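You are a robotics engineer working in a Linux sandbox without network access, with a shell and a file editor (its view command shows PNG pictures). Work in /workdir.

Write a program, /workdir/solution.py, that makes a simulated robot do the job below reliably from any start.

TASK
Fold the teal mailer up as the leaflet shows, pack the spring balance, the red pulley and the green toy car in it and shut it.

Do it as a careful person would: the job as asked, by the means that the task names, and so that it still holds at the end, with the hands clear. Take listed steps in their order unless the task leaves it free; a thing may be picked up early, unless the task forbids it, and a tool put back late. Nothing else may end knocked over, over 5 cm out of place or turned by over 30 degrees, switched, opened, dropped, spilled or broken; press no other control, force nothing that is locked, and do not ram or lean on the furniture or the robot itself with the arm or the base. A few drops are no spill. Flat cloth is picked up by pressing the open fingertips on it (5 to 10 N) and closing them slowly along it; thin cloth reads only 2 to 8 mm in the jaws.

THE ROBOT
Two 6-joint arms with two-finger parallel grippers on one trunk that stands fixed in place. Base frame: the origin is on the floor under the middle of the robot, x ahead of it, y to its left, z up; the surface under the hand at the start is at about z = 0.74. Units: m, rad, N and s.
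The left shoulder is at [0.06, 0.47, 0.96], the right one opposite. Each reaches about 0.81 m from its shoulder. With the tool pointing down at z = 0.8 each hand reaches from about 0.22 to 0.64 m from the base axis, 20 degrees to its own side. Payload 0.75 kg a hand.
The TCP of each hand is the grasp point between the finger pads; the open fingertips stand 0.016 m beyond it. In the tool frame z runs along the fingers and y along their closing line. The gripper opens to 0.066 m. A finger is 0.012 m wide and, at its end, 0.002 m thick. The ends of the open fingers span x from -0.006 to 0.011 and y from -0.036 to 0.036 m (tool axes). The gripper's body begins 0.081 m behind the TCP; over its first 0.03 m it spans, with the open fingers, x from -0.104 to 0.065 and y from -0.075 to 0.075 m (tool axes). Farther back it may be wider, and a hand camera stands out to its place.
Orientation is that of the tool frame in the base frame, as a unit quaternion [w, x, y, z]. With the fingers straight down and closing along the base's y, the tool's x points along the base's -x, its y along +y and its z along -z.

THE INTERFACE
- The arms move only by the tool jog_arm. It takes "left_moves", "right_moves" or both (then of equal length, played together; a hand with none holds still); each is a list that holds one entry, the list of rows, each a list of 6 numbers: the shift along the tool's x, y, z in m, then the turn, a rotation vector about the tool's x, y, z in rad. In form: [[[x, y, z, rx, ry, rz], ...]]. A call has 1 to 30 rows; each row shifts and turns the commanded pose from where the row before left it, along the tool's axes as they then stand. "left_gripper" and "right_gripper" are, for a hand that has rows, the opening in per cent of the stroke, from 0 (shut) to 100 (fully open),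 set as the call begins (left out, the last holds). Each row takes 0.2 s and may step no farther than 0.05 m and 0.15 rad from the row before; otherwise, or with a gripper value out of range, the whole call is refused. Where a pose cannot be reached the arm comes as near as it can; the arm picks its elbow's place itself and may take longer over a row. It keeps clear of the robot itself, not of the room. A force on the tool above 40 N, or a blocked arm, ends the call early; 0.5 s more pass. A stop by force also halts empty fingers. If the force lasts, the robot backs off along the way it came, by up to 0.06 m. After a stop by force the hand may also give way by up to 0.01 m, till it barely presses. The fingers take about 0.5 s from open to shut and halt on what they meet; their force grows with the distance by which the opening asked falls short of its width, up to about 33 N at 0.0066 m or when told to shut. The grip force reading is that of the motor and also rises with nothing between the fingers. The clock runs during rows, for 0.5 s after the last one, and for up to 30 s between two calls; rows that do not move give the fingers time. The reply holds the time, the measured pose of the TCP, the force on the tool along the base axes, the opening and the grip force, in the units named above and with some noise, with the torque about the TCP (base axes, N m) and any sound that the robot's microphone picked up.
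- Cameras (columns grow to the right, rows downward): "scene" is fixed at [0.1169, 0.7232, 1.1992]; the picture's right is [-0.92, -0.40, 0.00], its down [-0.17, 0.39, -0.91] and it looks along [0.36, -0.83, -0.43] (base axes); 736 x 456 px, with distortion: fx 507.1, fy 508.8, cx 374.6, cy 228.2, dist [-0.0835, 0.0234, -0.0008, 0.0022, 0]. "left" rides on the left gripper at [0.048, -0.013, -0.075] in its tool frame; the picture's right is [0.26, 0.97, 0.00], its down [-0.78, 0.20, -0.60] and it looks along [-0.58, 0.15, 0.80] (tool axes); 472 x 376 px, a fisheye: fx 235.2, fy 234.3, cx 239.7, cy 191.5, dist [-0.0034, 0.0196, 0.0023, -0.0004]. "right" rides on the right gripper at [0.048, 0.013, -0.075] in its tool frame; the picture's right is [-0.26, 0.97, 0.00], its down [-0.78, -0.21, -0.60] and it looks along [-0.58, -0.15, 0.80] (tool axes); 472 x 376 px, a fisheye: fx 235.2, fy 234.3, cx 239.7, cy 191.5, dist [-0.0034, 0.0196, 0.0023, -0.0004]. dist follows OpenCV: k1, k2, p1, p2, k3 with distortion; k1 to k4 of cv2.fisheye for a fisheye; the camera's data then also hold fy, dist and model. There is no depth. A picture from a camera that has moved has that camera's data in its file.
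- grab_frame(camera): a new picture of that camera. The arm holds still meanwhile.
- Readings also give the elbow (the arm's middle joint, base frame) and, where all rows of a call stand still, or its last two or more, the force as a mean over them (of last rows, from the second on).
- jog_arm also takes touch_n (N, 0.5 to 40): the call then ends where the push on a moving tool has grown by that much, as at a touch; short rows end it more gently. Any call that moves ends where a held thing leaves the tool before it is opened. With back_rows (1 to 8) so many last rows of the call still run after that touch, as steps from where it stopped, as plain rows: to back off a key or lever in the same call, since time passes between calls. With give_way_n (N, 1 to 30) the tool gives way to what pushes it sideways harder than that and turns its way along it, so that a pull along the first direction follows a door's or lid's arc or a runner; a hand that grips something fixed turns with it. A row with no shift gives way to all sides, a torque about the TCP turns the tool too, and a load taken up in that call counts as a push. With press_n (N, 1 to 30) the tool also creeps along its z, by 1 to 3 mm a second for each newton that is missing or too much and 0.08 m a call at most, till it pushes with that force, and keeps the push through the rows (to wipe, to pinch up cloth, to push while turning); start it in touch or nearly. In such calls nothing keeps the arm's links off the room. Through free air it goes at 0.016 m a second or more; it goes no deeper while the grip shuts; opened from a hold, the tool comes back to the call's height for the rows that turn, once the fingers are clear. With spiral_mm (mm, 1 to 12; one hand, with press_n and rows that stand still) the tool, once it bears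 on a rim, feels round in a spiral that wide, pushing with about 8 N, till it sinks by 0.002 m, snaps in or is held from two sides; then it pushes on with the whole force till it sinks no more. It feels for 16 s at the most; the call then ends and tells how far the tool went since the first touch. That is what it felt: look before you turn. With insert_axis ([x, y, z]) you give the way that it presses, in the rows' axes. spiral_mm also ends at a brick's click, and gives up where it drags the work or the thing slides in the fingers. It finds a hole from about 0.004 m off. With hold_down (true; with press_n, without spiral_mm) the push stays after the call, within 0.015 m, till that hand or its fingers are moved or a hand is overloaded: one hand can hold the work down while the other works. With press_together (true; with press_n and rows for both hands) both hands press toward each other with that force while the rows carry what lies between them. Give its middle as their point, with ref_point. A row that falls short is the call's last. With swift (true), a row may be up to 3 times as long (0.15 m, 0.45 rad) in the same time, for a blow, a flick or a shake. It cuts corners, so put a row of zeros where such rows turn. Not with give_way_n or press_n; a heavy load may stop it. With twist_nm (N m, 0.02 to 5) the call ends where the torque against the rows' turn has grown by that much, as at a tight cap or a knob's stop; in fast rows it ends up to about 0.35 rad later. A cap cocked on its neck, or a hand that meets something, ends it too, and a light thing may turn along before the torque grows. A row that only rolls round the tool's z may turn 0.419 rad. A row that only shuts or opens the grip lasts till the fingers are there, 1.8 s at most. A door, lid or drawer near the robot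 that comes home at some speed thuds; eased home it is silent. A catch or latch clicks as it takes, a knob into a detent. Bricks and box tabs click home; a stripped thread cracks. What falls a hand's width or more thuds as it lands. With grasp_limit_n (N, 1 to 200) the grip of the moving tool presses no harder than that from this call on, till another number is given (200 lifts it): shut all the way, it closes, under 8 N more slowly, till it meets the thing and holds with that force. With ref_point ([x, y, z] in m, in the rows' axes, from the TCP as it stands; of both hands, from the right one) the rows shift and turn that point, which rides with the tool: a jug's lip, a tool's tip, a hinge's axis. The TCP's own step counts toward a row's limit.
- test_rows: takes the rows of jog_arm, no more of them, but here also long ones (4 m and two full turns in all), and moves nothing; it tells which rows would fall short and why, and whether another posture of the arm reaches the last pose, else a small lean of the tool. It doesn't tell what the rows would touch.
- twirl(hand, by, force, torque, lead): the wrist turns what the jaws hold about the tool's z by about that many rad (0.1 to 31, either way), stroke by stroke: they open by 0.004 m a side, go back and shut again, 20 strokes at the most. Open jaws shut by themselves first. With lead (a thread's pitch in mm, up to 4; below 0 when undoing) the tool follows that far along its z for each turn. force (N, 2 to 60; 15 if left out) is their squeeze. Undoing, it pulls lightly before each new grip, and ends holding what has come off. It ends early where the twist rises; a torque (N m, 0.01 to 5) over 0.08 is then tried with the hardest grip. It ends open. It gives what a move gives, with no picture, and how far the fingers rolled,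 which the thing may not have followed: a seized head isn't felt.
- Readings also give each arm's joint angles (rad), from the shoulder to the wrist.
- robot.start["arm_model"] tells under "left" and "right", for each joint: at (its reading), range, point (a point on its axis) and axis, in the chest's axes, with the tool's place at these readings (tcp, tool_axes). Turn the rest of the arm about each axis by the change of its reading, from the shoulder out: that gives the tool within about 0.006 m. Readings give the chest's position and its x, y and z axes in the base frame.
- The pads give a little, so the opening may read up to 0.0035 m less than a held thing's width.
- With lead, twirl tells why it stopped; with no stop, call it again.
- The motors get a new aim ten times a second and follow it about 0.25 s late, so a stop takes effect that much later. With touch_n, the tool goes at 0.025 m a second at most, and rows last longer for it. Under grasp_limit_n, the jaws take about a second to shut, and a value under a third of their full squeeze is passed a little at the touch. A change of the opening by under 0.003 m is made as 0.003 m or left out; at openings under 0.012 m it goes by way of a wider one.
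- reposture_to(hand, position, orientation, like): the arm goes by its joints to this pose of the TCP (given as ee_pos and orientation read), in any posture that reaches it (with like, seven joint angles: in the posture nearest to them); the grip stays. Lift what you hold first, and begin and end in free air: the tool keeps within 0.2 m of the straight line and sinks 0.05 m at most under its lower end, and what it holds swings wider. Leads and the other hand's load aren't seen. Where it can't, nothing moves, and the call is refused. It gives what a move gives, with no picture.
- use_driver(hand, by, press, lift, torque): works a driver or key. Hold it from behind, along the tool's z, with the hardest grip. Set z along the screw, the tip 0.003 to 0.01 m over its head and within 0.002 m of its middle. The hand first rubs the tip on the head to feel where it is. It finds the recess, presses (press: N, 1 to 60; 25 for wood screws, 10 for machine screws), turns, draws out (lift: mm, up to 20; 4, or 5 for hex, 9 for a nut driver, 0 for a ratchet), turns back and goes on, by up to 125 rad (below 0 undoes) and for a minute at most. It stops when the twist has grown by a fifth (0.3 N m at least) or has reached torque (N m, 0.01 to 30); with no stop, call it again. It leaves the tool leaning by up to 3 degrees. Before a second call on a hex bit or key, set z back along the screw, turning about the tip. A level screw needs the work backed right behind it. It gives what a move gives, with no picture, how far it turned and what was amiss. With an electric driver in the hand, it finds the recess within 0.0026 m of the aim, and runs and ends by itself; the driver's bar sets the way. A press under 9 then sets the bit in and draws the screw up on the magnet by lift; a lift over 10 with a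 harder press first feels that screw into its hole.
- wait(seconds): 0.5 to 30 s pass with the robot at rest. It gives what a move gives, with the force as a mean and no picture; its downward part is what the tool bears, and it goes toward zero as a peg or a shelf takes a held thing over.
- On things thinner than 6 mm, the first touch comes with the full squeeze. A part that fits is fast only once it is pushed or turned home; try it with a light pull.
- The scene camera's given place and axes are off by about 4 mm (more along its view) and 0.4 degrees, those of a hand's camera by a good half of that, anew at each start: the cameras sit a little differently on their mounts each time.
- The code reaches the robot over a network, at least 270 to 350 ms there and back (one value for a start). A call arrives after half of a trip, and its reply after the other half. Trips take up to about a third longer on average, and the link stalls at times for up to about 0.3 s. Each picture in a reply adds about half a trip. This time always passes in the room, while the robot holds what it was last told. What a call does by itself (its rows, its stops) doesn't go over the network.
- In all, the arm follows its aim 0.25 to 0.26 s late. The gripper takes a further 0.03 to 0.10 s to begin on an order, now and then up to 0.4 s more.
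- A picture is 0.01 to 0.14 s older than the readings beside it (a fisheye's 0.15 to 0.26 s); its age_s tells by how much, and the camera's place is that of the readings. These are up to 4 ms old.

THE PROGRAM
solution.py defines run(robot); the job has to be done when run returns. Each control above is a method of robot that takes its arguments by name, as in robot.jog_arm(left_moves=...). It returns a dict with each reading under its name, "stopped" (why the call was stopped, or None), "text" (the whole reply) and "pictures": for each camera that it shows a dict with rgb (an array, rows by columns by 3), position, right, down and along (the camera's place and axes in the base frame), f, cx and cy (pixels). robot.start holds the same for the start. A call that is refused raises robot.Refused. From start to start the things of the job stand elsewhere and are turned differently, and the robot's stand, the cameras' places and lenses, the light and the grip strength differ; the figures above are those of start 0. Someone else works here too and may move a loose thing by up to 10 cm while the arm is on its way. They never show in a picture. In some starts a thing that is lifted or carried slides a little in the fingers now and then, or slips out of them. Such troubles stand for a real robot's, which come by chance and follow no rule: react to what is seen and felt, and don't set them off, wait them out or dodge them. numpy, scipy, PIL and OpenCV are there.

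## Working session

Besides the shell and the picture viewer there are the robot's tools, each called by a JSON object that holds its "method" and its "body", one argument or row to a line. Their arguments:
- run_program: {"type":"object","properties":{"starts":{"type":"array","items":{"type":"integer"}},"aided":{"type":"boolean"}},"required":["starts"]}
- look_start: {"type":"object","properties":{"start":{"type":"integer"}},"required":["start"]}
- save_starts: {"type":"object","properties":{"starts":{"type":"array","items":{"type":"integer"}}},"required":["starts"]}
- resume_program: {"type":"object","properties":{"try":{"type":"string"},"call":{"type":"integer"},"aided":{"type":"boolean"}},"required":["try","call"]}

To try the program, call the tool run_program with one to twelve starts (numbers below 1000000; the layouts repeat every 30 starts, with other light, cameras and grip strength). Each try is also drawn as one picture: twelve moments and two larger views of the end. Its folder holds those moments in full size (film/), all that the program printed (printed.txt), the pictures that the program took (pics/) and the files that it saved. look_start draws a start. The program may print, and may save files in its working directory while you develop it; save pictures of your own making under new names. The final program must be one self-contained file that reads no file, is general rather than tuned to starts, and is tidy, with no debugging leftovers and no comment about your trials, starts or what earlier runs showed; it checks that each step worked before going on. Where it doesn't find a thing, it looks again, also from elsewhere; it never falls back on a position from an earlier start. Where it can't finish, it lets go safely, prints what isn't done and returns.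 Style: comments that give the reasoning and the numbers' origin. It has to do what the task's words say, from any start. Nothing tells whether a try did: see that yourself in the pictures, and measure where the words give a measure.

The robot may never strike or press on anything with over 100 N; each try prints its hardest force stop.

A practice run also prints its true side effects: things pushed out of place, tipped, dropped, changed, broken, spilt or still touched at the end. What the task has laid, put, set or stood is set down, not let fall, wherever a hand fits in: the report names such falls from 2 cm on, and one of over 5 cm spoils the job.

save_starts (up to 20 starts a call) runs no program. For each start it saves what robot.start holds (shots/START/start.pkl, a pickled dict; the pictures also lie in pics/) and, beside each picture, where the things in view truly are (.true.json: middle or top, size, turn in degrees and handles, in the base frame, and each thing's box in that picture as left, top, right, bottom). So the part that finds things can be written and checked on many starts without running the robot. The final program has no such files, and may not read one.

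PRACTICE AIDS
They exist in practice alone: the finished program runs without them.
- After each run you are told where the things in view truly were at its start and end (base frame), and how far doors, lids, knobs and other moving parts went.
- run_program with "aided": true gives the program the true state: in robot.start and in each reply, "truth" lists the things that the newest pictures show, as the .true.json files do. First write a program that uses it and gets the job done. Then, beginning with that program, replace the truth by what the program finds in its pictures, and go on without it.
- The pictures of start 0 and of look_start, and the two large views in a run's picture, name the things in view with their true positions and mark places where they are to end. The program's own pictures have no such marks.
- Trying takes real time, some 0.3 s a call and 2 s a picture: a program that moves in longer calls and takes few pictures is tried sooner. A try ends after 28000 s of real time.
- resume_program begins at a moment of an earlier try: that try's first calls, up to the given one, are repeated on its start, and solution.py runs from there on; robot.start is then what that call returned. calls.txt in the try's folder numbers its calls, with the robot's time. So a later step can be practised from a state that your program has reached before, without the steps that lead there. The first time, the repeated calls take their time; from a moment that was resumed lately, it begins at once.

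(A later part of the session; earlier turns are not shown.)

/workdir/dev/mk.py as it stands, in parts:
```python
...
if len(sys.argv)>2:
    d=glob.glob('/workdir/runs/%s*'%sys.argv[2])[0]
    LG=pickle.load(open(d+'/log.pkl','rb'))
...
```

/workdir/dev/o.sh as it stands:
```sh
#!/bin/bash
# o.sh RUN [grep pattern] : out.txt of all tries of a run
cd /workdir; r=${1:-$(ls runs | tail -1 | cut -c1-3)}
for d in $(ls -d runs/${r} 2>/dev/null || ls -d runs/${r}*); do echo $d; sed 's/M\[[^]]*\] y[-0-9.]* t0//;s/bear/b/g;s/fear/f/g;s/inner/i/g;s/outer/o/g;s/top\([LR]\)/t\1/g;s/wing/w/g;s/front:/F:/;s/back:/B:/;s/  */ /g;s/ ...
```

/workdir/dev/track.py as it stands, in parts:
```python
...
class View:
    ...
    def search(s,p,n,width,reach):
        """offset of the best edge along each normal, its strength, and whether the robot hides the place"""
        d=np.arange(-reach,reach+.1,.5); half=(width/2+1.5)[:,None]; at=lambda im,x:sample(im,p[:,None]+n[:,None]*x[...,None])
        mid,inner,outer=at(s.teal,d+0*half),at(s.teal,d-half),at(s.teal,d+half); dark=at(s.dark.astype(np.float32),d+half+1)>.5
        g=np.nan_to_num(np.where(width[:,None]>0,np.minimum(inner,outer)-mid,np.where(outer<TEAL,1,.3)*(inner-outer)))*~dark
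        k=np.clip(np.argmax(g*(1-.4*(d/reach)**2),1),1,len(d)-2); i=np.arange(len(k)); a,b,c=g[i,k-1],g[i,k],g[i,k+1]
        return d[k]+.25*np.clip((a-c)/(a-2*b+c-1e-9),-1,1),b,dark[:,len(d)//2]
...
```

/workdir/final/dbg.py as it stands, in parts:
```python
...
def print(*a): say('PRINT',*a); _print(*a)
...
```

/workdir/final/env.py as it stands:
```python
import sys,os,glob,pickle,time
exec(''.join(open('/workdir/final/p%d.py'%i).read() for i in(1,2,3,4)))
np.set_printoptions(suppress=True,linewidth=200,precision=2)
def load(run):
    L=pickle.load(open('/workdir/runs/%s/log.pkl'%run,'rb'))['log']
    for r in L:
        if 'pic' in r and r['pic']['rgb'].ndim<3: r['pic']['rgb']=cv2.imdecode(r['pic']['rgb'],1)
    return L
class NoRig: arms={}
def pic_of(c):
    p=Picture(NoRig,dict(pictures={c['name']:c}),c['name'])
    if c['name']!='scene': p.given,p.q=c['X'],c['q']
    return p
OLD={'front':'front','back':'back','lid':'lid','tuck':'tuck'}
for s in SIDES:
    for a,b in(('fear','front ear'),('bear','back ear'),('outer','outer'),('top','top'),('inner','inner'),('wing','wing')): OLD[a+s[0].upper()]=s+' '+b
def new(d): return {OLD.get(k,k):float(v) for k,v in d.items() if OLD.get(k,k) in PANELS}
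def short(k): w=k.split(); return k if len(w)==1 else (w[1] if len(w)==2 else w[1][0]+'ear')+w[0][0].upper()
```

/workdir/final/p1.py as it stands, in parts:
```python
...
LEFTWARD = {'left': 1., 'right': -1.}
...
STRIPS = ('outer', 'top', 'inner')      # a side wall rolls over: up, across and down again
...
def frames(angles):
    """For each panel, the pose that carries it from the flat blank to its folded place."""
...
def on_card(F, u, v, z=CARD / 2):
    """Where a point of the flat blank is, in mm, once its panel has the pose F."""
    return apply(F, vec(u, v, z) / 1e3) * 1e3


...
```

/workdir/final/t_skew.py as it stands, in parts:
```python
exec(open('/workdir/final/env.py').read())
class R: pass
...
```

```bash
cd /workdir && for s in 44 28 22; do W=190 dev/o.sh 068_start$s 'OBS|PRINT|BENCH|Error|GOOD|!' | tail -16; done; cat final/dbg.py
```

```text
304 OBS work<fold_ears t675 seen 0.94 moved 3 7 5.0 B:81/82 bR:51/49
304 PRINT Once more: fold the right back ear in
318 OBS work<fold_ears t721 seen 0.96 moved -0 0 0.1 B:75/75 bR:91/88
333 OBS work<fold_ears t772 seen 0.96 moved -0 -0 0.1 F:80/79 fR:81/80
351 OBS work<square t808 seen 0.94 moved 0 0 -0.1 F:85/84 B:84/83
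369 OBS work<lift_and_raise t839 seen 0.95 moved -0 0 0.1 iR:6/-99
369 PRINT Once more: lift the right flap
386 OBS work<lift_and_raise t868 seen 0.94 moved -0 0 0.0 iR:9/-99
386 PRINT Once more: lift the right flap
403 OBS work<lift_and_raise t897 seen 0.94 moved 0 0 -0.1 iR:10/-99
403 PRINT Once more: lift the right flap
422 OBS work<lift_and_raise t929 seen 0.94 moved 0 -0 0.1 iR:16/-99
422 PRINT Once more: lift the right flap
438 OBS work<lift_and_raise t957 seen 0.93 moved 0 0 0.1 iR:22/-99
438 Error work:2045 < lift_and_raise:2219 < work:2035 < fold_side:2231 < fold_right_wall:2247 < carry_out:2545
438 PRINT Stopped: could not lift the right flap. Not done: roll the right wall; roll the left wall; fold the tuck and the ws; pack the goods; shut the lid
212 OBS work<fold_ears t488 seen 0.97 moved -0 0 -0.0 B:75/-99 bL:92/91
222 OBS take_hold<work t506 seen 0.90 moved 0 0 0.0
237 OBS work<fold_ears t554 seen 0.89 moved 0 0 0.0 B:74/75 bR:89/87
250 OBS work<fold_ears t601 seen 0.89 moved 0 0 -0.1 F:80/78 fR:84/83
269 OBS work<square t641 seen 0.88 moved 0 -0 -0.1 F:81/80 B:84/83
287 OBS work<lift_and_raise t672 seen 0.89 moved -0 0 0.0 iR:7/-99
287 PRINT Once more: lift the right flap
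303 OBS work<lift_and_raise t701 seen 0.88 moved 1 0 -0.0 iR:13/-99
303 PRINT Once more: lift the right flap
321 OBS work<lift_and_raise t731 seen 0.89 moved -0 -0 -0.0 iR:14/-99
321 PRINT Once more: lift the right flap
339 OBS work<lift_and_raise t762 seen 0.90 moved -0 -0 0.0 iR:17/-99
339 PRINT Once more: lift the right flap
357 OBS work<lift_and_raise t792 seen 0.90 moved 0 -0 -0.0 iR:15/-99
357 Error work:2045 < lift_and_raise:2219 < work:2035 < fold_side:2231 < fold_right_wall:2247 < carry_out:2545
357 PRINT Stopped: could not lift the right flap. Not done: roll the right wall; roll the left wall; fold the tuck and the ws; pack the goods; shut the lid
208 OBS work<fold_ears t489 seen 0.98 moved -0 0 -0.1 B:76/-99 bL:91/88
218 OBS take_hold<work t508 seen 0.95 moved 1 -0 0.1
233 OBS work<fold_ears t555 seen 0.94 moved -0 1 0.0 B:76/76 bR:90/87
248 OBS work<fold_ears t606 seen 0.95 moved -0 1 -0.1 F:80/79 fR:84/83
265 OBS work<square t643 seen 0.96 moved 0 -0 -0.0 F:85/84 B:84/83 bL:94/88
282 OBS work<lift_and_raise t673 seen 0.96 moved 1 1 0.2 bL:94/88 iR:8/-99
282 PRINT Once more: lift the right flap
299 OBS work<lift_and_raise t703 seen 0.96 moved -0 1 0.1 bL:94/88 iR:9/-99
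299 PRINT Once more: lift the right flap
317 OBS work<lift_and_raise t734 seen 0.96 moved 1 1 0.3 bL:94/88 iR:10/-99
317 PRINT Once more: lift the right flap
335 OBS work<lift_and_raise t765 seen 0.96 moved 0 1 0.1 bL:94/88 iR:10/-99
335 PRINT Once more: lift the right flap
353 OBS work<lift_and_raise t797 seen 0.97 moved 1 1 0.1 bL:94/88 iR:16/-99
353 Error work:2045 < lift_and_raise:2219 < work:2035 < fold_side:2231 < fold_right_wall:2247 < carry_out:2545
353 PRINT Stopped: could not lift the right flap. Not done: roll the right wall; roll the left wall; fold the tuck and the ws; pack the goods; shut the lid


# ---------------- development logging ----------------
import sys,base64,zlib,traceback,pickle,time
np.set_printoptions(suppress=True,linewidth=200,precision=1)
LONG={'front wall':'front','back wall':'back','tuck flap':'tuck'}
for _s in SIDES: LONG.update({_s+' outer wall':_s+' outer',_s+' wall top':_s+' top',_s+' inner wall':_s+' inner',_s+' lid wing':_s+' wing'})
def short(k): w=k.split(); return k if len(w)==1 else (w[1] if len(w)==2 else w[1][0]+'ear')+w[0][0].upper()
OUT=[]; LOG=[]; STATES={}; D=dict(n=0,last={},D=np.eye(4)); VERB=False
def say(*a): OUT.append('%d '%D['n']+' '.join(str(x) for x in a))
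_print=print
def print(*a): say('PRINT',*a); _print(*a)
def truth_ang(tr): return {LONG.get(t['name'][12:],t['name'][12:]):t['now'] for t in tr or [] if t['name'].startswith('teal mailer ') and 'now' in t}
def merged(n):
    T={}
    for r in LOG[-n:]:
        for t in r.get('truth') or []: T[t['name']]=t
    return list(T.values())
def truth_M(tr):
    T={t['name']:t for t in tr}; a=[(0,0)]; b=[T['teal mailer']['centre'][:2]]; y=[]
    for n,p,ax in(('front wall',(-54,0),90),('back wall',(54,0),-90),('left outer wall',(0,88.2),0),('right outer wall',(0,-88.2),180)):
        t=T.get('teal mailer '+n)
        if t: a.append(p); b.append(t['pivot'][:2]); y.append((np.degrees(np.arctan2(t['axis'][1],t['axis'][0]))-ax+180)%360-180)
    R=Rz(np.mean(y+[T['teal mailer']['yaw']+90])); return pose(R,[*(np.mean(b,0)-R[:2,:2]@np.mean(a,0)/1e3),.74])
def has_mailer(tr): return any(t['name']=='teal mailer' for t in tr)
def who():
    f=sys._getframe(2); out=[]
    while f and len(out)<2:
        n=f.f_code.co_name
        if n not in('go','shift','move','_move','<lambda>'): out.append(n)
        f=f.f_back
    return '<'.join(out)
def _call(rig,name,_f=Rig.call,**kw):
    try: r=_f(rig,name,**kw)
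    finally: D['n']+=1
    D['reply']=r
    if name!='grab_frame':
        D['last']=r
        notes=[ln for ln in r['text'].split('\n') if not ln.startswith(('clock','left_','right_','chest','left joints','right joints','stops so far'))]
        if notes and name=='jog_arm': say('   !',' | '.join(notes)[:260])
    return r
Rig.call=_call
def _move(rig,goals,*a,_f=Rig.move,**kw):
    tag=who(); ok=_f(rig,goals,*a,**kw); Mi=inv(rig.mailer); A=rig.arms
    LOG.append(dict(n=D['n'],tag=tag,clock=D['last'].get('clock'),M=rig.mailer,truth=D['last'].get('truth') if VERB else None,arms={h:dict(q=x.q,goal=x.goal,true=x.true(),gap=x.gap,force=x.force) for h,x in A.items()}))
    say(tag,*['%s at%s e%s F%s g%.1f/%.0f'%(h[0],apply(Mi@A[h].true(),A[h].point)*1e3,Mi[:3,:3]@(apply(A[h].true(),A[h].point)-apply(A[h].goal,A[h].point))*1e3,np.round(Mi[:3,:3]@A[h].force).astype(int),A[h].gap,D['last'].get(h+'_grasp_force',0)) for h in goals],
        ' '.join('%s:%.0f'%(short(k),v) for k,v in sorted(truth_ang(D['last'].get('truth')).items()) if abs(v)>=2) if VERB else '')
    return ok
Rig.move=_move
def _look(rig,cam,_f=Rig.look):
    p=_f(rig,cam); c=D['reply']['pictures'][cam]
    LOG.append(dict(n=D['n'],tag=who(),pic=dict(c,name=cam,X=p.given,q=p.q,rgb=cv2.imencode('.jpg',c['rgb'],[1,96,cv2.IMWRITE_JPEG_SAMPLING_FACTOR,cv2.IMWRITE_JPEG_SAMPLING_FACTOR_444])[1]),truth=D['reply'].get('truth'),T=rig.camera_pose(p),M=rig.mailer,ang=dict(rig.angles)))
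    return p
Rig.look=_look
def support(v,M,a,_f=support):
    s=_f(v,M,a); D['seen']=(s>.5).mean(); return s
def search_widely(*a,_f=search_widely): say('WIDE SEARCH',round(D['seen'],2)); return _f(*a)
def observe(rig,*outcomes,_f=observe,**kw):
    M0,a0=rig.mailer,dict(rig.angles); n=3-sum(map(rig.busy,SIDES)); tag=who()
    try: _f(rig,*outcomes,**kw)
    finally:
        tr=merged(n); d=to_planar(inv(M0)@rig.mailer); out='OBS %s t%d seen %.2f moved %.0f %.0f %.1f'%(tag,D['last'].get('clock',0),D.get('seen',0),d[0]*1e3,d[1]*1e3,np.degrees(d[2])); Mt=None; At=truth_ang(tr); ex=outcomes[0] if outcomes else {}
        if has_mailer(tr):
            Mt=D['D']@truth_M(tr); e=to_planar(inv(Mt)@rig.mailer)
            if np.hypot(*e[:2])>.002 or abs(e[2])>.015: out+=' ERR %.1f %.1f %.1f'%(e[0]*1e3,e[1]*1e3,np.degrees(e[2]))
        LOG.append(dict(n=D['n'],tag=tag,obs=n,M0=M0,Mt=Mt,ang0=a0,outcomes=outcomes,known=dict(rig.known),angt=At))
        say(out,*['%s:%.0f/%.0f'%(short(k),v,At.get(k,-99)) for k,v in rig.angles.items() if k in ex or(k in At and abs(v-At[k])>5)])
def calibrate(rig,_f=calibrate):
    m=_f(rig); D['misfit']=m; return m
def add_sighting(rig,p,_f=add_sighting):
    t=time.process_time(); r=_f(rig,p); say('SIGHT',p.camera,r,len(rig.sightings),len(rig.places),'misfit %.1f'%max(D.get('misfit',[0])),to_planar(rig.mailer)*(1e3,1e3,57.3),'%.1fs'%(time.process_time()-t)); return r
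def choose_bench(rig,room,_f=choose_bench): _f(rig,room); say('BENCH',to_planar(rig.bench)*(1e3,1e3,57.3),'board',to_planar(rig.board)*(1e3,1e3,57.3))
def find_good(p,C,good,plane,reach,_f=find_good,**kw):
    P=_f(p,C,good,plane,reach,**kw); t=[t for t in merged(1) if good.name in t['name']]
    if P is None: say('GOOD',good.name,who(),None); return P
    e=to_planar(inv(D['D']@pose(Rz(t[0]['yaw']),t[0]['centre']))@P) if t else np.zeros(3)
    say('GOOD',good.name,who(),np.round(apply(inv(D['rig'].mailer),P[:3,3])*1e3),'rel',np.round(to_planar(inv(plane)@P)*(1e3,1e3,57.3)) if reach==.09 else '','err',np.round(e[:2]*1e3),round((np.degrees(e[2])+90)%180-90),t and t[0].get('tilt')); return P
def snapshot(rig,name):
    d={k:v for k,v in rig.__dict__.items() if k not in('robot','arms','hold','load','sightings')}; d['arms']={h:dict(a.__dict__) for h,a in rig.arms.items()}
    d['hold']=rig.hold and (rig.hold.side,rig.hold.how.__name__,rig.hold.force); d['n']=D['n']; d['D']=D['D']
    STATES[name]=pickle.dumps(d); say('== state',name)
FAKE={h+k:v for h in SIDES for k,v in(('_ee_pos',[.3,0,1]),('_orientation',[0,0,1,0]),('_joint angles',[1]*7),('_finger_gap',0),('_force',[0,0,0]))}
def restore(robot):
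    if 'left_ee_pos' not in robot.start: robot.start.update(FAKE)
    rig=Rig(robot); d=pickle.loads(zlib.decompress(base64.b64decode(STATE))); D['n'],D['D']=d.pop('n'),d.pop('D'); arms=d.pop('arms'); h=d.pop('hold'); rig.__dict__.update(d)
    for s in arms: rig.arms[s].__dict__.update(arms[s])
    rig.hold=h and Hold(h[0],globals()[h[1]],h[2]); return rig
def carry_out(rig,stage,_f=carry_out):
    try: _f(rig,stage)
    except Exception: say('Error '+' < '.join(f.name+':%d'%f.lineno for f in traceback.extract_tb(sys.exc_info()[2])[::-1][:6])); raise
    if stage is lay_out and has_mailer(merged(3)): D['D']=rig.mailer@inv(truth_M(merged(3))); say('D',to_planar(inv(rig.mailer)@D['D']@rig.mailer)*(1e3,1e3,57.3),'dq',np.r_[rig.arms['left'].offsets,rig.arms['right'].offsets]*1e3)
    snapshot(rig,stage.__name__)
_run,_Rig=run,Rig
def run(robot):
    global Rig
    rig=D['rig']=restore(robot) if STATE else Rig(robot)
    Rig=lambda r:rig
    try: main(rig,Hand(rig,'left'),Hand(rig,'right'))
    except Exception: say('Error '+' < '.join(f.name+':%d'%f.lineno for f in traceback.extract_tb(sys.exc_info()[2])[::-1][:5])+' '+traceback.format_exc().strip().split('\n')[-1]); _print(OUT[-1][-200:])
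    Rig=_Rig; snapshot(rig,'end'); pickle.dump(dict(log=LOG,states=STATES),open('log.pkl','wb')); open('out.txt','w').write('\n'.join(OUT)+'\n')
def stages(rig,first=0,last=99): STAGES[:]=STAGES[first:last]; _run(rig.robot)
```

```bash
cd /workdir && cat dev/o2.sh; awk '$1>=333 && $1<=438' runs/068_start44/out.txt | cut -c1-150 | grep -v travel | head -90
```

```text
#!/bin/bash
# o2.sh RUN from to [regex to drop fields]
cd /workdir; W=260 dev/o.sh "$1" | awk -v a=$2 -v b=$3 '$1>=a && $1<=b' | grep -v -E '^[0-9]+ (bear|b|touch|anchor) ' | sed -E "s/(B|${4:-b[LR]|f[LR]}):-?[0-9]+ ?//g;s/M\[[^]]*\] //;s/\.([] ])/\1/g" | cut -c1-${WW:-130}
333 OBS work<fold_ears t772 seen 0.96 moved -0 -0 0.1 front:80/79 fearR:81/80
333 == state fold_ears
335 arrive<square_walls r at[-96.8 -64.8  48.5] e[ 1.2 -2.8  0.5] F[0 1 1] g0.0/26 
336 settle<arrive r at[-97.3 -63.6  45.9] e[ 0.7 -1.6 -2.1] F[-1 -7  1] g0.0/26 
337 settle<arrive r at[-98.2 -61.6  47.2] e[-0.2  0.4 -0.8] F[ 1  2 -2] g0.0/26 
338 square_walls<work r at[-61.5 -61.4  46.8] e[-2.5  0.6 -1.2] F[-4 -8  1] g0.0/26 
339 square_walls<work r at[-91.3 -60.4  50. ] e[-1.3  1.6  2. ] F[ 2  9 -3] g0.0/26 
340 square_walls<work r at[-88.9 -61.4  92.5] e[1.1 0.6 2.5] F[ 0  0 -4] g0.0/26 
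342 arrive<square_walls r at[ 113.4 -102.3  127.1] e[-3.8  1.7 -0.9] F[-6 -5  1] g0.0/25 
343 settle<arrive r at[ 117.7 -102.5  128. ] e[ 0.5  1.5 -0. ] F[-1 -2  1] g0.0/25 
344 settle<arrive r at[ 118.3 -104.4  129.5] e[ 1.1 -0.4  1.5] F[ 8  6 -2] g0.0/25 
345 square_walls<work r at[  57.7 -108.   130.7] e[ 6.7 -4.   2.7] F[ 7  6 -3] g0.0/25 
346 square_walls<work r at[  97.8 -106.2  127. ] e[-0.2 -2.2 -1. ] F[-6 -5  1] g0.0/25 
347 square_walls<work r at[  98.7 -160.1  150.4] e[ 0.7 -0.1  0.4] F[ 6  5 -2] g0.0/26 
349 to_lookout<observe r at[  14.2 -138.9  232.3] e[-0.8  1.1  2.3] F[-3 -5 -2] g66.0/0 
351 OBS work<square t808 seen 0.94 moved 0 0 -0.1 front:85/84 back:84/83
353 arrive<lift_edge r at[ -21.2 -215.9   12.2] e[-1.2  1.1  2.2] F[0 1 2] g66.0/0 
354 settle<arrive r at[ -21.1 -217.    10. ] e[-1.1  0.   0. ] F[-1 -1  1] g66.0/0 
355 settle<arrive r at[ -19.  -217.7    9.9] e[ 1.  -0.7 -0.1] F[0 0 1] g66.0/0 
356 touch<lift_edge r at[ -20.5 -216.7    6.7] e[-0.5  0.3 -0.3] F[-2 -4  0] g66.0/0 
357 touch<lift_edge r at[ -19.4 -216.3    4.1] e[0.6 0.7 0.1] F[-1 -1  2] g66.0/0 
358 touch<lift_edge r at[ -20.3 -217.7    0.6] e[-0.3 -0.7 -0.4] F[-1 -1  2] g66.0/0 
359 touch<lift_edge r at[ -20.3 -217.7   -0.5] e[-0.3 -0.7  1.5] F[-1 -3  7] g66.0/0 
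360 lift_edge<lift r at[ -22.6 -211.3   -0.2] e[-2.6 -0.3  0. ] F[ -5 -17   7] g66.0/1 
361 lift_edge<lift r at[ -22.5 -211.5    2.1] e[-2.5 -0.2 -3.7] F[ 2 -6 -4] g66.0/0 
362 lift_edge<lift r at[ -21.9 -203.1   32.3] e[-1.9 -4.7 -5.1] F[ -5 -16   6] g66.0/0 
364 dwell<lift_edge r at[ -21.8 -198.5   38.7] e[-1.8 -0.1  1.4] F[ 0 -7  4] g66.0/0 
365 lift_edge<lift r at[ -21.1 -198.9   40.1] e[-1.1  1.1  1.5] F[ 3  5 -1] g66.0/0 
366 lift_edge<lift r at[ -20.  -224.2   30.7] e[-0.   0.9 -0.5] F[ 4  6 -3] g66.0/0 
369 OBS work<lift_and_raise t839 seen 0.95 moved -0 0 0.1 innerR:6/-99
369 PRINT Once more: lift the right flap
371 arrive<lift_edge r at[ -19.8 -216.7   11.1] e[0.2 0.3 1.1] F[0 1 2] g66.0/0 
372 settle<arrive r at[ -20.1 -216.7   10. ] e[-0.1  0.3 -0. ] F[1 1 1] g66.0/0 
373 touch<lift_edge r at[ -21.3 -217.2    4.5] e[-1.3 -0.2 -2.5] F[-2 -3  1] g66.0/0 
374 touch<lift_edge r at[ -21.  -216.8    2.9] e[-1.   0.2 -1.1] F[-1 -2  2] g66.0/0 
375 touch<lift_edge r at[ -20.7 -217.    -0.3] e[-0.7 -0.  -1.3] F[-1 -2  2] g66.0/0 
376 touch<lift_edge r at[ -20.6 -216.9   -0.6] e[-0.6  0.1  1.4] F[-3 -5  7] g66.0/0 
377 lift_edge<lift r at[ -23.8 -209.4   -0.5] e[-3.8  1.6 -0.2] F[ -6 -18   8] g66.0/0 
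378 lift_edge<lift r at[ -23.5 -208.3    4.1] e[-3.5  1.1 -1.6] F[ -1 -10  -2] g66.0/0 
379 lift_edge<lift r at[ -28.5 -188.6   36.9] e[-8.5  7.8 -0.3] F[-4 -7  0] g66.0/0 
381 dwell<lift_edge r at[ -28.7 -187.6   38.8] e[-8.7  8.9  1.5] F[ 1  1 -4] g66.0/0 
382 lift_edge<lift r at[ -20.5 -198.3   37.5] e[-0.5 -0.2 -1. ] F[ 4  5 -4] g66.0/0 
383 lift_edge<lift r at[ -18.8 -221.8   31.9] e[1.2 1.2 0.8] F[ 4  5 -2] g66.0/0 
386 OBS work<lift_and_raise t868 seen 0.94 moved -0 0 0.0 innerR:9/-99
386 PRINT Once more: lift the right flap
388 arrive<lift_edge r at[ -19.4 -217.4   11.2] e[ 0.6 -0.4  1.2] F[1 2 1] g66.0/0 
389 settle<arrive r at[ -20.3 -216.7    9.8] e[-0.3  0.3 -0.2] F[1 0 2] g66.0/0 
390 touch<lift_edge r at[ -20.9 -216.7    6.2] e[-0.9  0.3 -0.8] F[0 1 1] g66.0/0 
391 touch<lift_edge r at[ -21.3 -217.1    2.7] e[-1.3 -0.1 -1.3] F[1 1 3] g66.0/0 
392 touch<lift_edge r at[ -20.6 -215.4    0.3] e[-0.6  1.6 -0.7] F[0 0 1] g66.0/0 
393 touch<lift_edge r at[ -20.6 -215.8   -0.4] e[-0.6  1.2  1.6] F[ 0 -1  7] g65.6/0 
394 lift_edge<lift r at[ -25.2 -207.    -0.5] e[-5.2  4.  -0.4] F[ -6 -15   4] g66.0/0 
395 lift_edge<lift r at[ -25.1 -205.7    5.2] e[-5.1  1.3 -0.7] F[ -2 -12  -2] g66.0/0 
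396 lift_edge<lift r at[ -29.9 -184.8   37. ] e[-9.9  9.2 -0.4] F[-3 -7  0] g66.0/0 
398 dwell<lift_edge r at[ -29.9 -183.9   37.4] e[-9.9 10.1 -0.1] F[-4 -7  1] g66.0/0 
399 lift_edge<lift r at[ -20.6 -196.7   37.9] e[-0.6 -1.1 -0.8] F[ 3  6 -3] g66.0/0 
400 lift_edge<lift r at[ -20.  -220.4   31.7] e[0.  0.3 0.4] F[ 4  6 -3] g66.0/0 
403 OBS work<lift_and_raise t897 seen 0.94 moved 0 0 -0.1 innerR:10/-99
403 PRINT Once more: lift the right flap
405 arrive<lift_edge r at[ -21.1 -216.6    9.4] e[-1.1  0.4 -0.6] F[1 1 1] g66.0/0 
406 settle<arrive r at[ -21.8 -217.     8.5] e[-1.8  0.  -1.5] F[-3 -4  2] g66.0/0 
407 settle<arrive r at[ -22.2 -217.5    8.4] e[-2.2 -0.5 -1.6] F[-5 -5  2] g66.0/0 
408 touch<lift_edge r at[ -20.6 -218.4    5.7] e[-0.6 -1.4 -1.3] F[-4 -5  2] g66.0/0 
409 touch<lift_edge r at[ -18.9 -216.5    5.1] e[1.1 0.5 1.1] F[ 0 -3  2] g66.0/0 
410 touch<lift_edge r at[ -18.8 -217.3    1.1] e[ 1.2 -0.3  0.1] F[1 2 2] g66.0/0 
411 touch<lift_edge r at[ -19.7 -217.6   -0.5] e[ 0.3 -0.6  1.5] F[-2 -3  6] g66.0/0 
412 touch<lift_edge r at[ -19.6 -217.5   -0.5] e[ 0.4 -0.5  4.5] F[-5 -9 10] g66.0/0 
413 lift_edge<lift r at[ -24.3 -208.7   -0.4] e[-4.3  2.3 -0.2] F[ -6 -20   4] g66.0/0 
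414 lift_edge<lift r at[ -24.  -208.     4.9] e[-4.   0.8 -0.9] F[ -2 -14  -1] g66.0/0 
415 lift_edge<lift r at[ -30.5 -183.6   39.7] e[-10.5  12.2   2.4] F[-2 -7  0] g66.0/0 
417 dwell<lift_edge r at[ -30.4 -183.3   39.2] e[-10.4  12.5   1.9] F[-1 -2  2] g66.0/0 
418 lift_edge<lift r at[ -18.6 -197.9   39. ] e[ 1.4 -0.5  0.4] F[ 4  6 -3] g66.0/0 
419 lift_edge<lift r at[ -18.1 -221.8   32.2] e[1.9 0.7 1. ] F[ 5  6 -3] g66.0/0 
422 OBS work<lift_and_raise t929 seen 0.94 moved 0 -0 0.1 innerR:16/-99
422 PRINT Once more: lift the right flap
424 arrive<lift_edge r at[ -20.7 -217.5    9.5] e[-0.7 -0.5 -0.5] F[1 1 2] g66.0/0 
425 touch<lift_edge r at[ -20.2 -217.1    6.6] e[-0.2 -0.1 -0.4] F[-1 -3  2] g66.0/0 
426 touch<lift_edge r at[ -20.7 -218.3    2.2] e[-0.7 -1.3 -1.8] F[-3 -4  2] g66.0/0 
427 touch<lift_edge r at[ -20.9 -218.5   -0.7] e[-0.9 -1.5 -1.7] F[-3 -5  4] g66.0/0 
428 touch<lift_edge r at[ -20.9 -218.3   -0.7] e[-0.9 -1.3  1.3] F[-4 -6  7] g66.0/0 
429 lift_edge<lift r at[ -32.7 -191.4    5.7] e[-12.7  19.6   6. ] F[-2 -6  2] g66.0/0 
430 lift_edge<lift r at[ -34.2 -185.8   10.6] e[-14.2  20.2   4.9] F[-2 -6  1] g66.0/1 
431 lift_edge<lift r at[ -33.1 -178.7   38.7] e[-13.1  14.4   1.5] F[-4 -7  0] g66.0/0 
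433 dwell<lift_edge r at[ -32.5 -178.1   40.5] e[-12.5  14.9   3.3] F[ 5  7 -3] g66.0/0 
434 lift_edge<lift r at[ -19.2 -195.1   38.4] e[ 0.8 -0.5 -0.1] F[ 4  6 -3] g66.0/0 
435 lift_edge<lift r at[ -18.8 -219.1   31.8] e[1.2 0.6 0.7] F[ 3  6 -3] g66.0/0 
438 OBS work<lift_and_raise t957 seen 0.93 moved 0 0 0.1 innerR:22/-99
438 Error work:2045 < lift_and_raise:2219 < work:2035 < fold_side:2231 < fold_right_wall:2247 < carry_out:2545
438 PRINT Stopped: could not lift the right flap. Not done: roll the right wall; roll the left wall; fold the tuck and the wings; pack the goods; shut
```

```bash
cd /workdir && grep -n "def lift_edge" -A40 dev/*.py | grep -v "^--" | head -90; ls dev
```

```text
dev/ex.py:64:def lift_edge(H,u,v0,r,top=36,tilt=15,F=8,anchor=(0,-150),x=-1,dwell=0):
dev/ex.py-65-    H.point(A(.0025,-.033*x,TIP)); d=unit(A(anchor[0]-u,anchor[1]-v0-r,0))*F
dev/ex.py-66-    z0=0; pt=lambda rr,th=0,dz=0:pad(v0+rr*cs(th)[0],z0+dz+rr*cs(th)[1],u,tilt,x)
dev/ex.py-67-    H.travel(pt(r+5,0,60),66)
dev/ex.py-68-    for out in(5,10):
dev/ex.py-69-        H.go(pt(r+out,0,10),free=True); H.settle(); dz=H.touch(pt(r+out),4)
dev/ex.py-70-        if dz<3.4: break
dev/ex.py-71-    H.a.floor=dz-.5; z0=dz+.3
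dev/ex.py-72-    for _ in range(3):
dev/ex.py-73-        H.go(pt(r-1),rows=3,still=1,push=d+(0,0,-1),tag='side')
dev/ex.py-74-        if H.pos()[1]<v0+r+2.5 or H.force()[2]<10: break
dev/ex.py-75-        z0+=.7
dev/ex.py-76-    v0+=np.clip(H.pos()[1]-v0-r,-6,3)
dev/ex.py-77-    H.go(pt(r,0,6),rows=4,push=d,tag='up')
dev/ex.py-78-    H.go([pt(r,t) for t in steps(np.degrees(6/r),top,np.degrees(3/r))],push=d*.7+(0,0,-1.5),tag='arc')
dev/ex.py-79-    if dwell: H.g.call('wait',seconds=dwell); H.go(tag='dwelt')
dev/ex.py-80-    H.go(pt(r+2,top),rows=2,push=(0,0,0)); H.go(pt(r+20,top*.6),tag='off')
dev/ex.py-81-    return pt
dev/ex.py-82-def ear_pose(w,th,el,r=36,d=10):
dev/ex.py-83-    """pinch on the left ear of wall w (+1 back) at wall angle th; the ear bends into the tool's plane"""
dev/ex.py-84-    z=aim(90,el)[:,2]; wall='back' if w>0 else 'front'; n='bearL' if w>0 else 'fearL'
dev/ex.py-85-    zw=frames({wall:th})[wall][:3,:3].T@z; a=np.degrees(np.arctan2(-zw[2],-zw[1]))
dev/ex.py-86-    F=frames({wall:th,n:a})[n]; y=F[:3,2]; R=np.array([np.cross(y,z),y,z]).T
dev/ex.py-87-    if (R[:,0]@F[:3,0]>0)!=(w>0): R=R*[-1,-1,1]
dev/ex.py-88-    return Q(R,app(F,A(w*(54+r),85+d,1.5)/1e3)*1e3)
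dev/ex.py-89-def wall_path(w,a,b): return [ear_pose(w,t,np.interp(t,(0,50,130),(42,35,35))) for t in steps(a,b,4)]
dev/ex.py-90-def lift_ear(H,w,F=8): lift_edge(H,78*w,85,49,F=F)
dev/ex.py-91-def raise_wall(H,w):
dev/ex.py-92-    H.point(MID); th=H.g.ang['back' if w>0 else 'front']
dev/ex.py-93-    if th<12:
dev/ex.py-94-        th=0; T=off(ear_pose(w,0,42,33,28),z=1+H.a.floor); H.travel(off(T,0,30,35),45); H.go(off(T,0,30,0),free=True); H.settle()
dev/ex.py-95-        H.go(T,step=.006,tag='scoop'); H.go(gap=10,still=2); H.go(off(ear_pose(w,0,42),z=H.a.floor),step=.006,tag='deep')
dev/ex.py-96-    else: T=wall_path(w,th,th)[-1]; H.travel(back_off(T,70),45); H.go(T,step=.012,free=True); H.settle()
dev/ex.py-97-    H.go(gap=0,still=2,tag='pinch')
dev/ex.py-98-    if H.a.gap<.001: raise Setback('no ear')
dev/ex.py-99-    for a,b,F in((0,40,2.5),(40,90,2.5),(90,143,2)):
dev/ex.py-100-        if b>th: H.go(wall_path(w,max(a,th),b),push=(-F*w,0,0),tag='raise%d'%b)
dev/ex.py-101-    H.g.call('wait',seconds=30); H.go(tag='dwelt')
dev/ex.py-102-    H.go(wall_path(w,143,90),push=(0,0,0)); H.go(gap=53,still=2); H.by(v=60,tag='out')
dev/ex.py-103-def ear_push(w,a,th=80,d=36,r=24,gap=7):
dev/ex.py-104-    wall='back' if w>0 else 'front'; n='bearL' if w>0 else 'fearL'
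dev/ex_old.py:56:def lift_edge(H,u,v0,r,top=36,tilt=15,F=8,anchor=(0,-150),x=-1,dwell=0):
dev/ex_old.py-57-    H.point(A(.0025,-.033*x,TIP)); d=unit(A(anchor[0]-u,anchor[1]-v0-r,0))*F
dev/ex_old.py-58-    pt=lambda rr,th=0,dz=0:pad(v0+rr*cs(th)[0],.6+dz+rr*cs(th)[1],u,tilt,x)
dev/ex_old.py-59-    H.travel(pt(r+6,0,70),66); H.go(pt(r+6,0,8),free=True); H.settle()
dev/ex_old.py-60-    H.go(pt(r+6,0,-1),step=.003,push=(0,0,-2),tag='touch')
dev/ex_old.py-61-    H.go(pt(r-2,0,-1),rows=3,still=1,push=d+(0,0,-2),tag='side'); e=np.clip(H.pos()[1]-v0-r,-6,0); v0+=e
dev/ex_old.py-62-    H.go(pt(r,0,6),rows=4,push=d,tag='up')
dev/ex_old.py-63-    H.go([pt(r,t) for t in steps(np.degrees(6/r),top,np.degrees(3/r))],push=d*.7+(0,0,-1.5),tag='arc')
dev/ex_old.py-64-    if dwell: H.g.call('wait',seconds=dwell); H.go(tag='dwelt')
dev/ex_old.py-65-    H.go(pt(r+2,top),rows=2,push=(0,0,0)); H.go(pt(r+20,top*.6),tag='off')
dev/ex_old.py-66-    return pt
dev/ex_old.py-67-def ear_pose(w,th,el,r=36,d=10):
dev/ex_old.py-68-    """pinch on the left ear of wall w (+1 back) at wall angle th; the ear bends into the tool's plane"""
dev/ex_old.py-69-    z=aim(90,el)[:,2]; wall='back' if w>0 else 'front'; n='bearL' if w>0 else 'fearL'
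dev/ex_old.py-70-    zw=frames({wall:th})[wall][:3,:3].T@z; a=np.degrees(np.arctan2(-zw[2],-zw[1]))
dev/ex_old.py-71-    F=frames({wall:th,n:a})[n]; y=F[:3,2]; R=np.array([np.cross(y,z),y,z]).T
dev/ex_old.py-72-    if (R[:,0]@F[:3,0]>0)!=(w>0): R=R*[-1,-1,1]
dev/ex_old.py-73-    return Q(R,app(F,A(w*(54+r),85+d,1.5)/1e3)*1e3)
dev/ex_old.py-74-def wall_path(w,a,b): return [ear_pose(w,t,np.interp(t,(0,50,130),(42,35,35))) for t in steps(a,b,4)]
dev/ex_old.py-75-def raise_wall(H,w):
dev/ex_old.py-76-    lift_edge(H,78*w,85,49); H.point(MID); T=ear_pose(w,0,42,33,28)
dev/ex_old.py-77-    H.by(z=70); H.travel(off(T,0,45,70),45); H.go(off(T,0,30,0),free=True); H.settle()
dev/ex_old.py-78-    H.go(T,step=.006,tag='scoop'); H.go(gap=10,still=2)
dev/ex_old.py-79-    H.go(ear_pose(w,0,42),step=.006,tag='deep'); H.go(gap=0,still=2,tag='pinch')
dev/ex_old.py-80-    if H.a.gap<.001: raise RuntimeError('no ear')
dev/ex_old.py-81-    for a,b,F in((0,40,2.5),(40,90,2.5),(90,143,2)): H.go(wall_path(w,a,b),push=(-F*w,0,0),tag='raise%d'%b)
dev/ex_old.py-82-    H.g.call('wait',seconds=30); H.go(tag='dwelt')
dev/ex_old.py-83-    H.go(wall_path(w,143,90),push=(0,0,0)); H.go(gap=53,still=2); H.by(v=60,tag='out')
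dev/ex_old.py-84-def ear_push(w,a,th=80,d=36,r=24,gap=7):
dev/ex_old.py-85-    wall='back' if w>0 else 'front'; n='bearL' if w>0 else 'fearL'
dev/ex_old.py-86-    p=app(frames({wall:th,n:a})[n],A(w*(54+r),85+d,1.5-gap)/1e3)*1e3
dev/ex_old.py-87-    az=np.interp(a,(0,90,170),(75,90,105) if w>0 else (80,80,70))
dev/ex_old.py-88-    return Q(aim(az,37)@Rz(-90) if w>0 else aim(az,40)@Rz(-135),p)
dev/ex_old.py-89-def fold_ear(H,w,top=175,th=82,dwell=3):
dev/ex_old.py-90-    H.point(MID); E=lambda a:ear_push(w,a,th,r=np.interp(a,(60,130),(24,13)))
dev/ex_old.py-91-    H.travel(off(E(-20),0,50,40),0); H.go(E(-20),free=True); H.settle()
dev/ex_old.py-92-    for a,b in((-20,90),(90,140),(140,top)): H.go([E(t) for t in steps(a,b,9)],tag='ear%d'%b)
dev/ex_old.py-93-    if dwell: H.g.call('wait',seconds=dwell); H.go(tag='dwelt')
dev/ex_old.py-94-    H.go([E(t) for t in steps(top,75,10)]); H.by(0,60,50,tag='earback')
dev/ex_old.py-95-
dev/ex_old.py-96-
dev/ex_v1.py:53:def lift_edge(H,u,v0,r,top=36,tilt=15,F=8,anchor=(0,-150),x=-1,dwell=0):
dev/ex_v1.py-54-    H.point(A(.0025,-.033*x,TIP)); d=unit(A(anchor[0]-u,anchor[1]-v0-r,0))*F
dev/ex_v1.py-55-    pt=lambda rr,th=0,dz=0:pad(v0+rr*cs(th)[0],.6+dz+rr*cs(th)[1],u,tilt,x)
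dev/ex_v1.py-56-    H.travel(pt(r+6,0,70),66); H.go(pt(r+6,0,8),free=True); H.settle()
dev/ex_v1.py-57-    H.go(pt(r+6,0,-1),step=.003,push=(0,0,-2),tag='touch')
dev/ex_v1.py-58-    H.go(pt(r-2,0,-1),rows=3,still=1,push=d+(0,0,-2),tag='side'); e=np.clip(H.pos()[1]-v0-r,-6,0); v0+=e
dev/ex_v1.py-59-    H.go(pt(r,0,6),rows=4,push=d,tag='up')
dev/ex_v1.py-60-    H.go([pt(r,t) for t in steps(np.degrees(6/r),top,np.degrees(3/r))],push=d*.7+(0,0,-1.5),tag='arc')
a.py
acc.pkl
b.py
band.py
c.py
cal.pkl
chk.py
core.py
dbg.py
dry.py
e1.py
e2.py
e3.py
ed.py
env.py
ex.py
ex_old.py
ex_v1.py
ex_v2.py
fake.py
find.py
geo.py
job.py
job_v1.py
job_v2.py
jq.py
lib0.py
m0.png
m1.png
m2.png
mk.py
mk.sh
model.py
mont.py
o.sh
o2.sh
p.sh
parts.txt
plan.py
t1.py
track.py
tt.py
z.png
```

```bash
cd /workdir && grep -n "lift_edge" -B3 -A8 dev/job.py | cut -c1-220 | head -60; cat > final/t_lift.py <<'EOF'
import sys,re,glob
exec(open('/workdir/final/env.py').read())
for d in sorted(sum([glob.glob('/workdir/runs/%s*'%p) for p in sys.argv[1:]],[])):
    try: lines=open(d+'/out.txt').read().split('\n')
    except OSError: continue
    L=load(os.path.basename(d)); 
    for i,l in enumerate(lines):
        if re.match(r'\d+ dwell<lift_edge',l):
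            n=int(l.split()[0]); arc=lines[i-1]; side=l.split()[2]
            e=[float(x) for x in re.search(r' e\[([^\]]*)\]',arc).group(1).split()]
            ob=next(r for r in L if r['n']>n and 'obs' in r); k=L.index(ob)
            nx=next((r for r in L[k+1:] if 'obs' in r),None)
            s='left' if side=='l' else 'right'
            tr={}
            for r in L[k-4:k]:
                for t in r.get('truth') or []:
                    if s in t['name'] and 'now' in t and ('wall' in t['name']): tr[t['name'].split(s)[1].strip()]=round(t['now'],1)
            a=nx['ang0'] if nx else {}
            z=on_card(frames(a)[s+' inner'],0,212*LEFTWARD[s],0)[2] if nx else -1
            nxt=next(x for x in lines[i+1:] if 'OBS' in x and int(x.split()[0])>ob['n']) if nx else ''
            print(os.path.basename(d),n,side,'ev %5.1f ez %4.1f'%(e[1]*LEFTWARD[s],e[2]),'seen',[round(a.get(s+' '+x,-99)) for x in STRIPS],'z %.0f'%z,tr,'|',nxt.split()[2][:12] if nxt else '', ' '.join(nxt.split()[10:])[:60])
EOF
python3 final/t_lift.py 064 068
```

```text
064_start18 339 r ev  -0.5 ez  0.9 seen [0, 0, 34] z 32 {'outer wall': -0.0} | work<fold_si outerR:46/46 topR:38/-99 innerR:24/-99
064_start18 473 l ev   0.1 ez  1.2 seen [-1, 0, 15] z 13 {'outer wall': 0.1} | work<fold_si outerL:40/40 topL:38/-99 innerL:25/-99
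064_start6 303 r ev   0.7 ez -0.5 seen [0, 0, 8] z 8 {'outer wall': 0.1} | work<fold_si outerR:43/44 topR:38/-99 innerR:18/-99
068_start22 277 r ev   1.0 ez -0.5 seen [0, 0, 8] z 8 {'outer wall': 0.0} | work<lift_an bearL:94/88 innerR:9/-99
068_start22 294 r ev  -8.7 ez  1.9 seen [0, 0, 9] z 9 {'outer wall': 0.0} | work<lift_an bearL:94/88 innerR:10/-99
068_start22 312 r ev -11.5 ez  1.8 seen [0, 0, 10] z 9 {'outer wall': 0.0} | work<lift_an bearL:94/88 innerR:10/-99
068_start22 330 r ev -13.3 ez  0.3 seen [-1, 0, 10] z 9 {'outer wall': 0.0} | work<lift_an bearL:94/88 innerR:16/-99
068_start22 348 r ev -15.7 ez  2.1 seen [-99, -99, -99] z -1 {'outer wall': 3.6} |  
068_start24 309 r ev  -2.2 ez  3.4 seen [1, 0, 9] z 10 {'outer wall': 0.1} | work<fold_si outerR:43/44 topR:47/-99 innerR:25/-99
068_start24 448 l ev   1.4 ez -0.7 seen [0, 0, 12] z 12 {'outer wall': 0.0} | work<fold_si outerL:41/42 topL:36/-99 innerL:25/-99
068_start25 316 r ev  -1.8 ez  2.8 seen [1, 0, 14] z 15 {'outer wall': -0.0} | work<fold_si outerR:42/42 topR:36/-99 innerR:23/-99
068_start25 457 l ev  -0.3 ez  1.4 seen [-1, 0, 14] z 11 {'outer wall': 0.0} | work<fold_si outerL:40/41 topL:45/-99 innerL:20/-99
068_start27 309 r ev   2.4 ez -0.9 seen [-1, 0, 12] z 11 {'outer wall': 0.0} | work<fold_si outerR:43/44 topR:41/-99 innerR:14/-99
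068_start27 439 l ev   1.2 ez -0.7 seen [-1, 0, 10] z 8 {'outer wall': 0.0} | work<fold_si outerL:40/40 topL:40/-99 innerL:24/-99
068_start28 282 r ev   1.1 ez  0.8 seen [0, 0, 7] z 8 {'outer wall': -0.0} | work<lift_an innerR:13/-99
068_start28 298 r ev -10.2 ez -0.1 seen [2, 0, 13] z 16 {'outer wall': 3.7} | work<lift_an innerR:14/-99
068_start28 316 r ev -12.2 ez  0.5 seen [3, 0, 14] z 21 {'outer wall': 6.1} | work<lift_an innerR:17/-99
068_start28 334 r ev -16.0 ez  2.9 seen [5, 0, 17] z 27 {'outer wall': 7.9} | work<lift_an innerR:15/-99
068_start28 352 r ev -15.3 ez  1.1 seen [-99, -99, -99] z -1 {'outer wall': 8.5} |  
068_start29 323 r ev   1.1 ez -0.3 seen [-1, 0, 11] z 9 {'outer wall': 0.0} | work<fold_si outerR:44/44 topR:37/-99 innerR:20/-99
068_start29 456 l ev   1.1 ez  1.0 seen [-1, 0, 13] z 11 {'outer wall': 0.0} | work<fold_si fearL:101/92 outerL:44/43 topL:33/-99 innerL:37/-99
068_start38 353 r ev   1.0 ez -1.1 seen [0, 0, 12] z 12 {'outer wall': -0.0} | work<fold_si outerR:45/46 topR:36/-99 innerR:15/-99
068_start38 522 l ev   0.0 ez  1.1 seen [0, 0, 10] z 10 {'outer wall': 0.0} | work<fold_si outerL:43/42 topL:34/-99 innerL:36/-99
068_start44 364 r ev   4.7 ez -5.1 seen [0, 0, 6] z 7 {'outer wall': 0.2} | work<lift_an innerR:9/-99
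068_start44 381 r ev  -7.8 ez -0.3 seen [0, 0, 9] z 10 {'outer wall': 0.0} | work<lift_an innerR:10/-99
068_start44 398 r ev  -9.2 ez -0.4 seen [0, 0, 10] z 10 {'outer wall': 0.0} | work<lift_an innerR:16/-99
068_start44 417 r ev -12.2 ez  2.4 seen [1, 0, 16] z 18 {'outer wall': 3.4} | work<lift_an innerR:22/-99
068_start44 433 r ev -14.4 ez  1.5 seen [-99, -99, -99] z -1 {'outer wall': 7.1} |  
068_start48 375 r ev -10.1 ez  2.5 seen [1, 0, -1] z 0 {'outer wall': 0.2} | work<lift_an innerR:15/-99
068_start48 394 r ev  -2.4 ez  3.4 seen [1, 0, 15] z 16 {'outer wall': 0.1} | work<fold_si outerR:45/45 topR:35/-99 innerR:18/-99
068_start48 534 l ev  -0.0 ez  0.8 seen [-1, 0, 18] z 16 {'outer wall': -0.0} | work<fold_si outerL:40/42 topL:47/-99 innerL:17/-99
```

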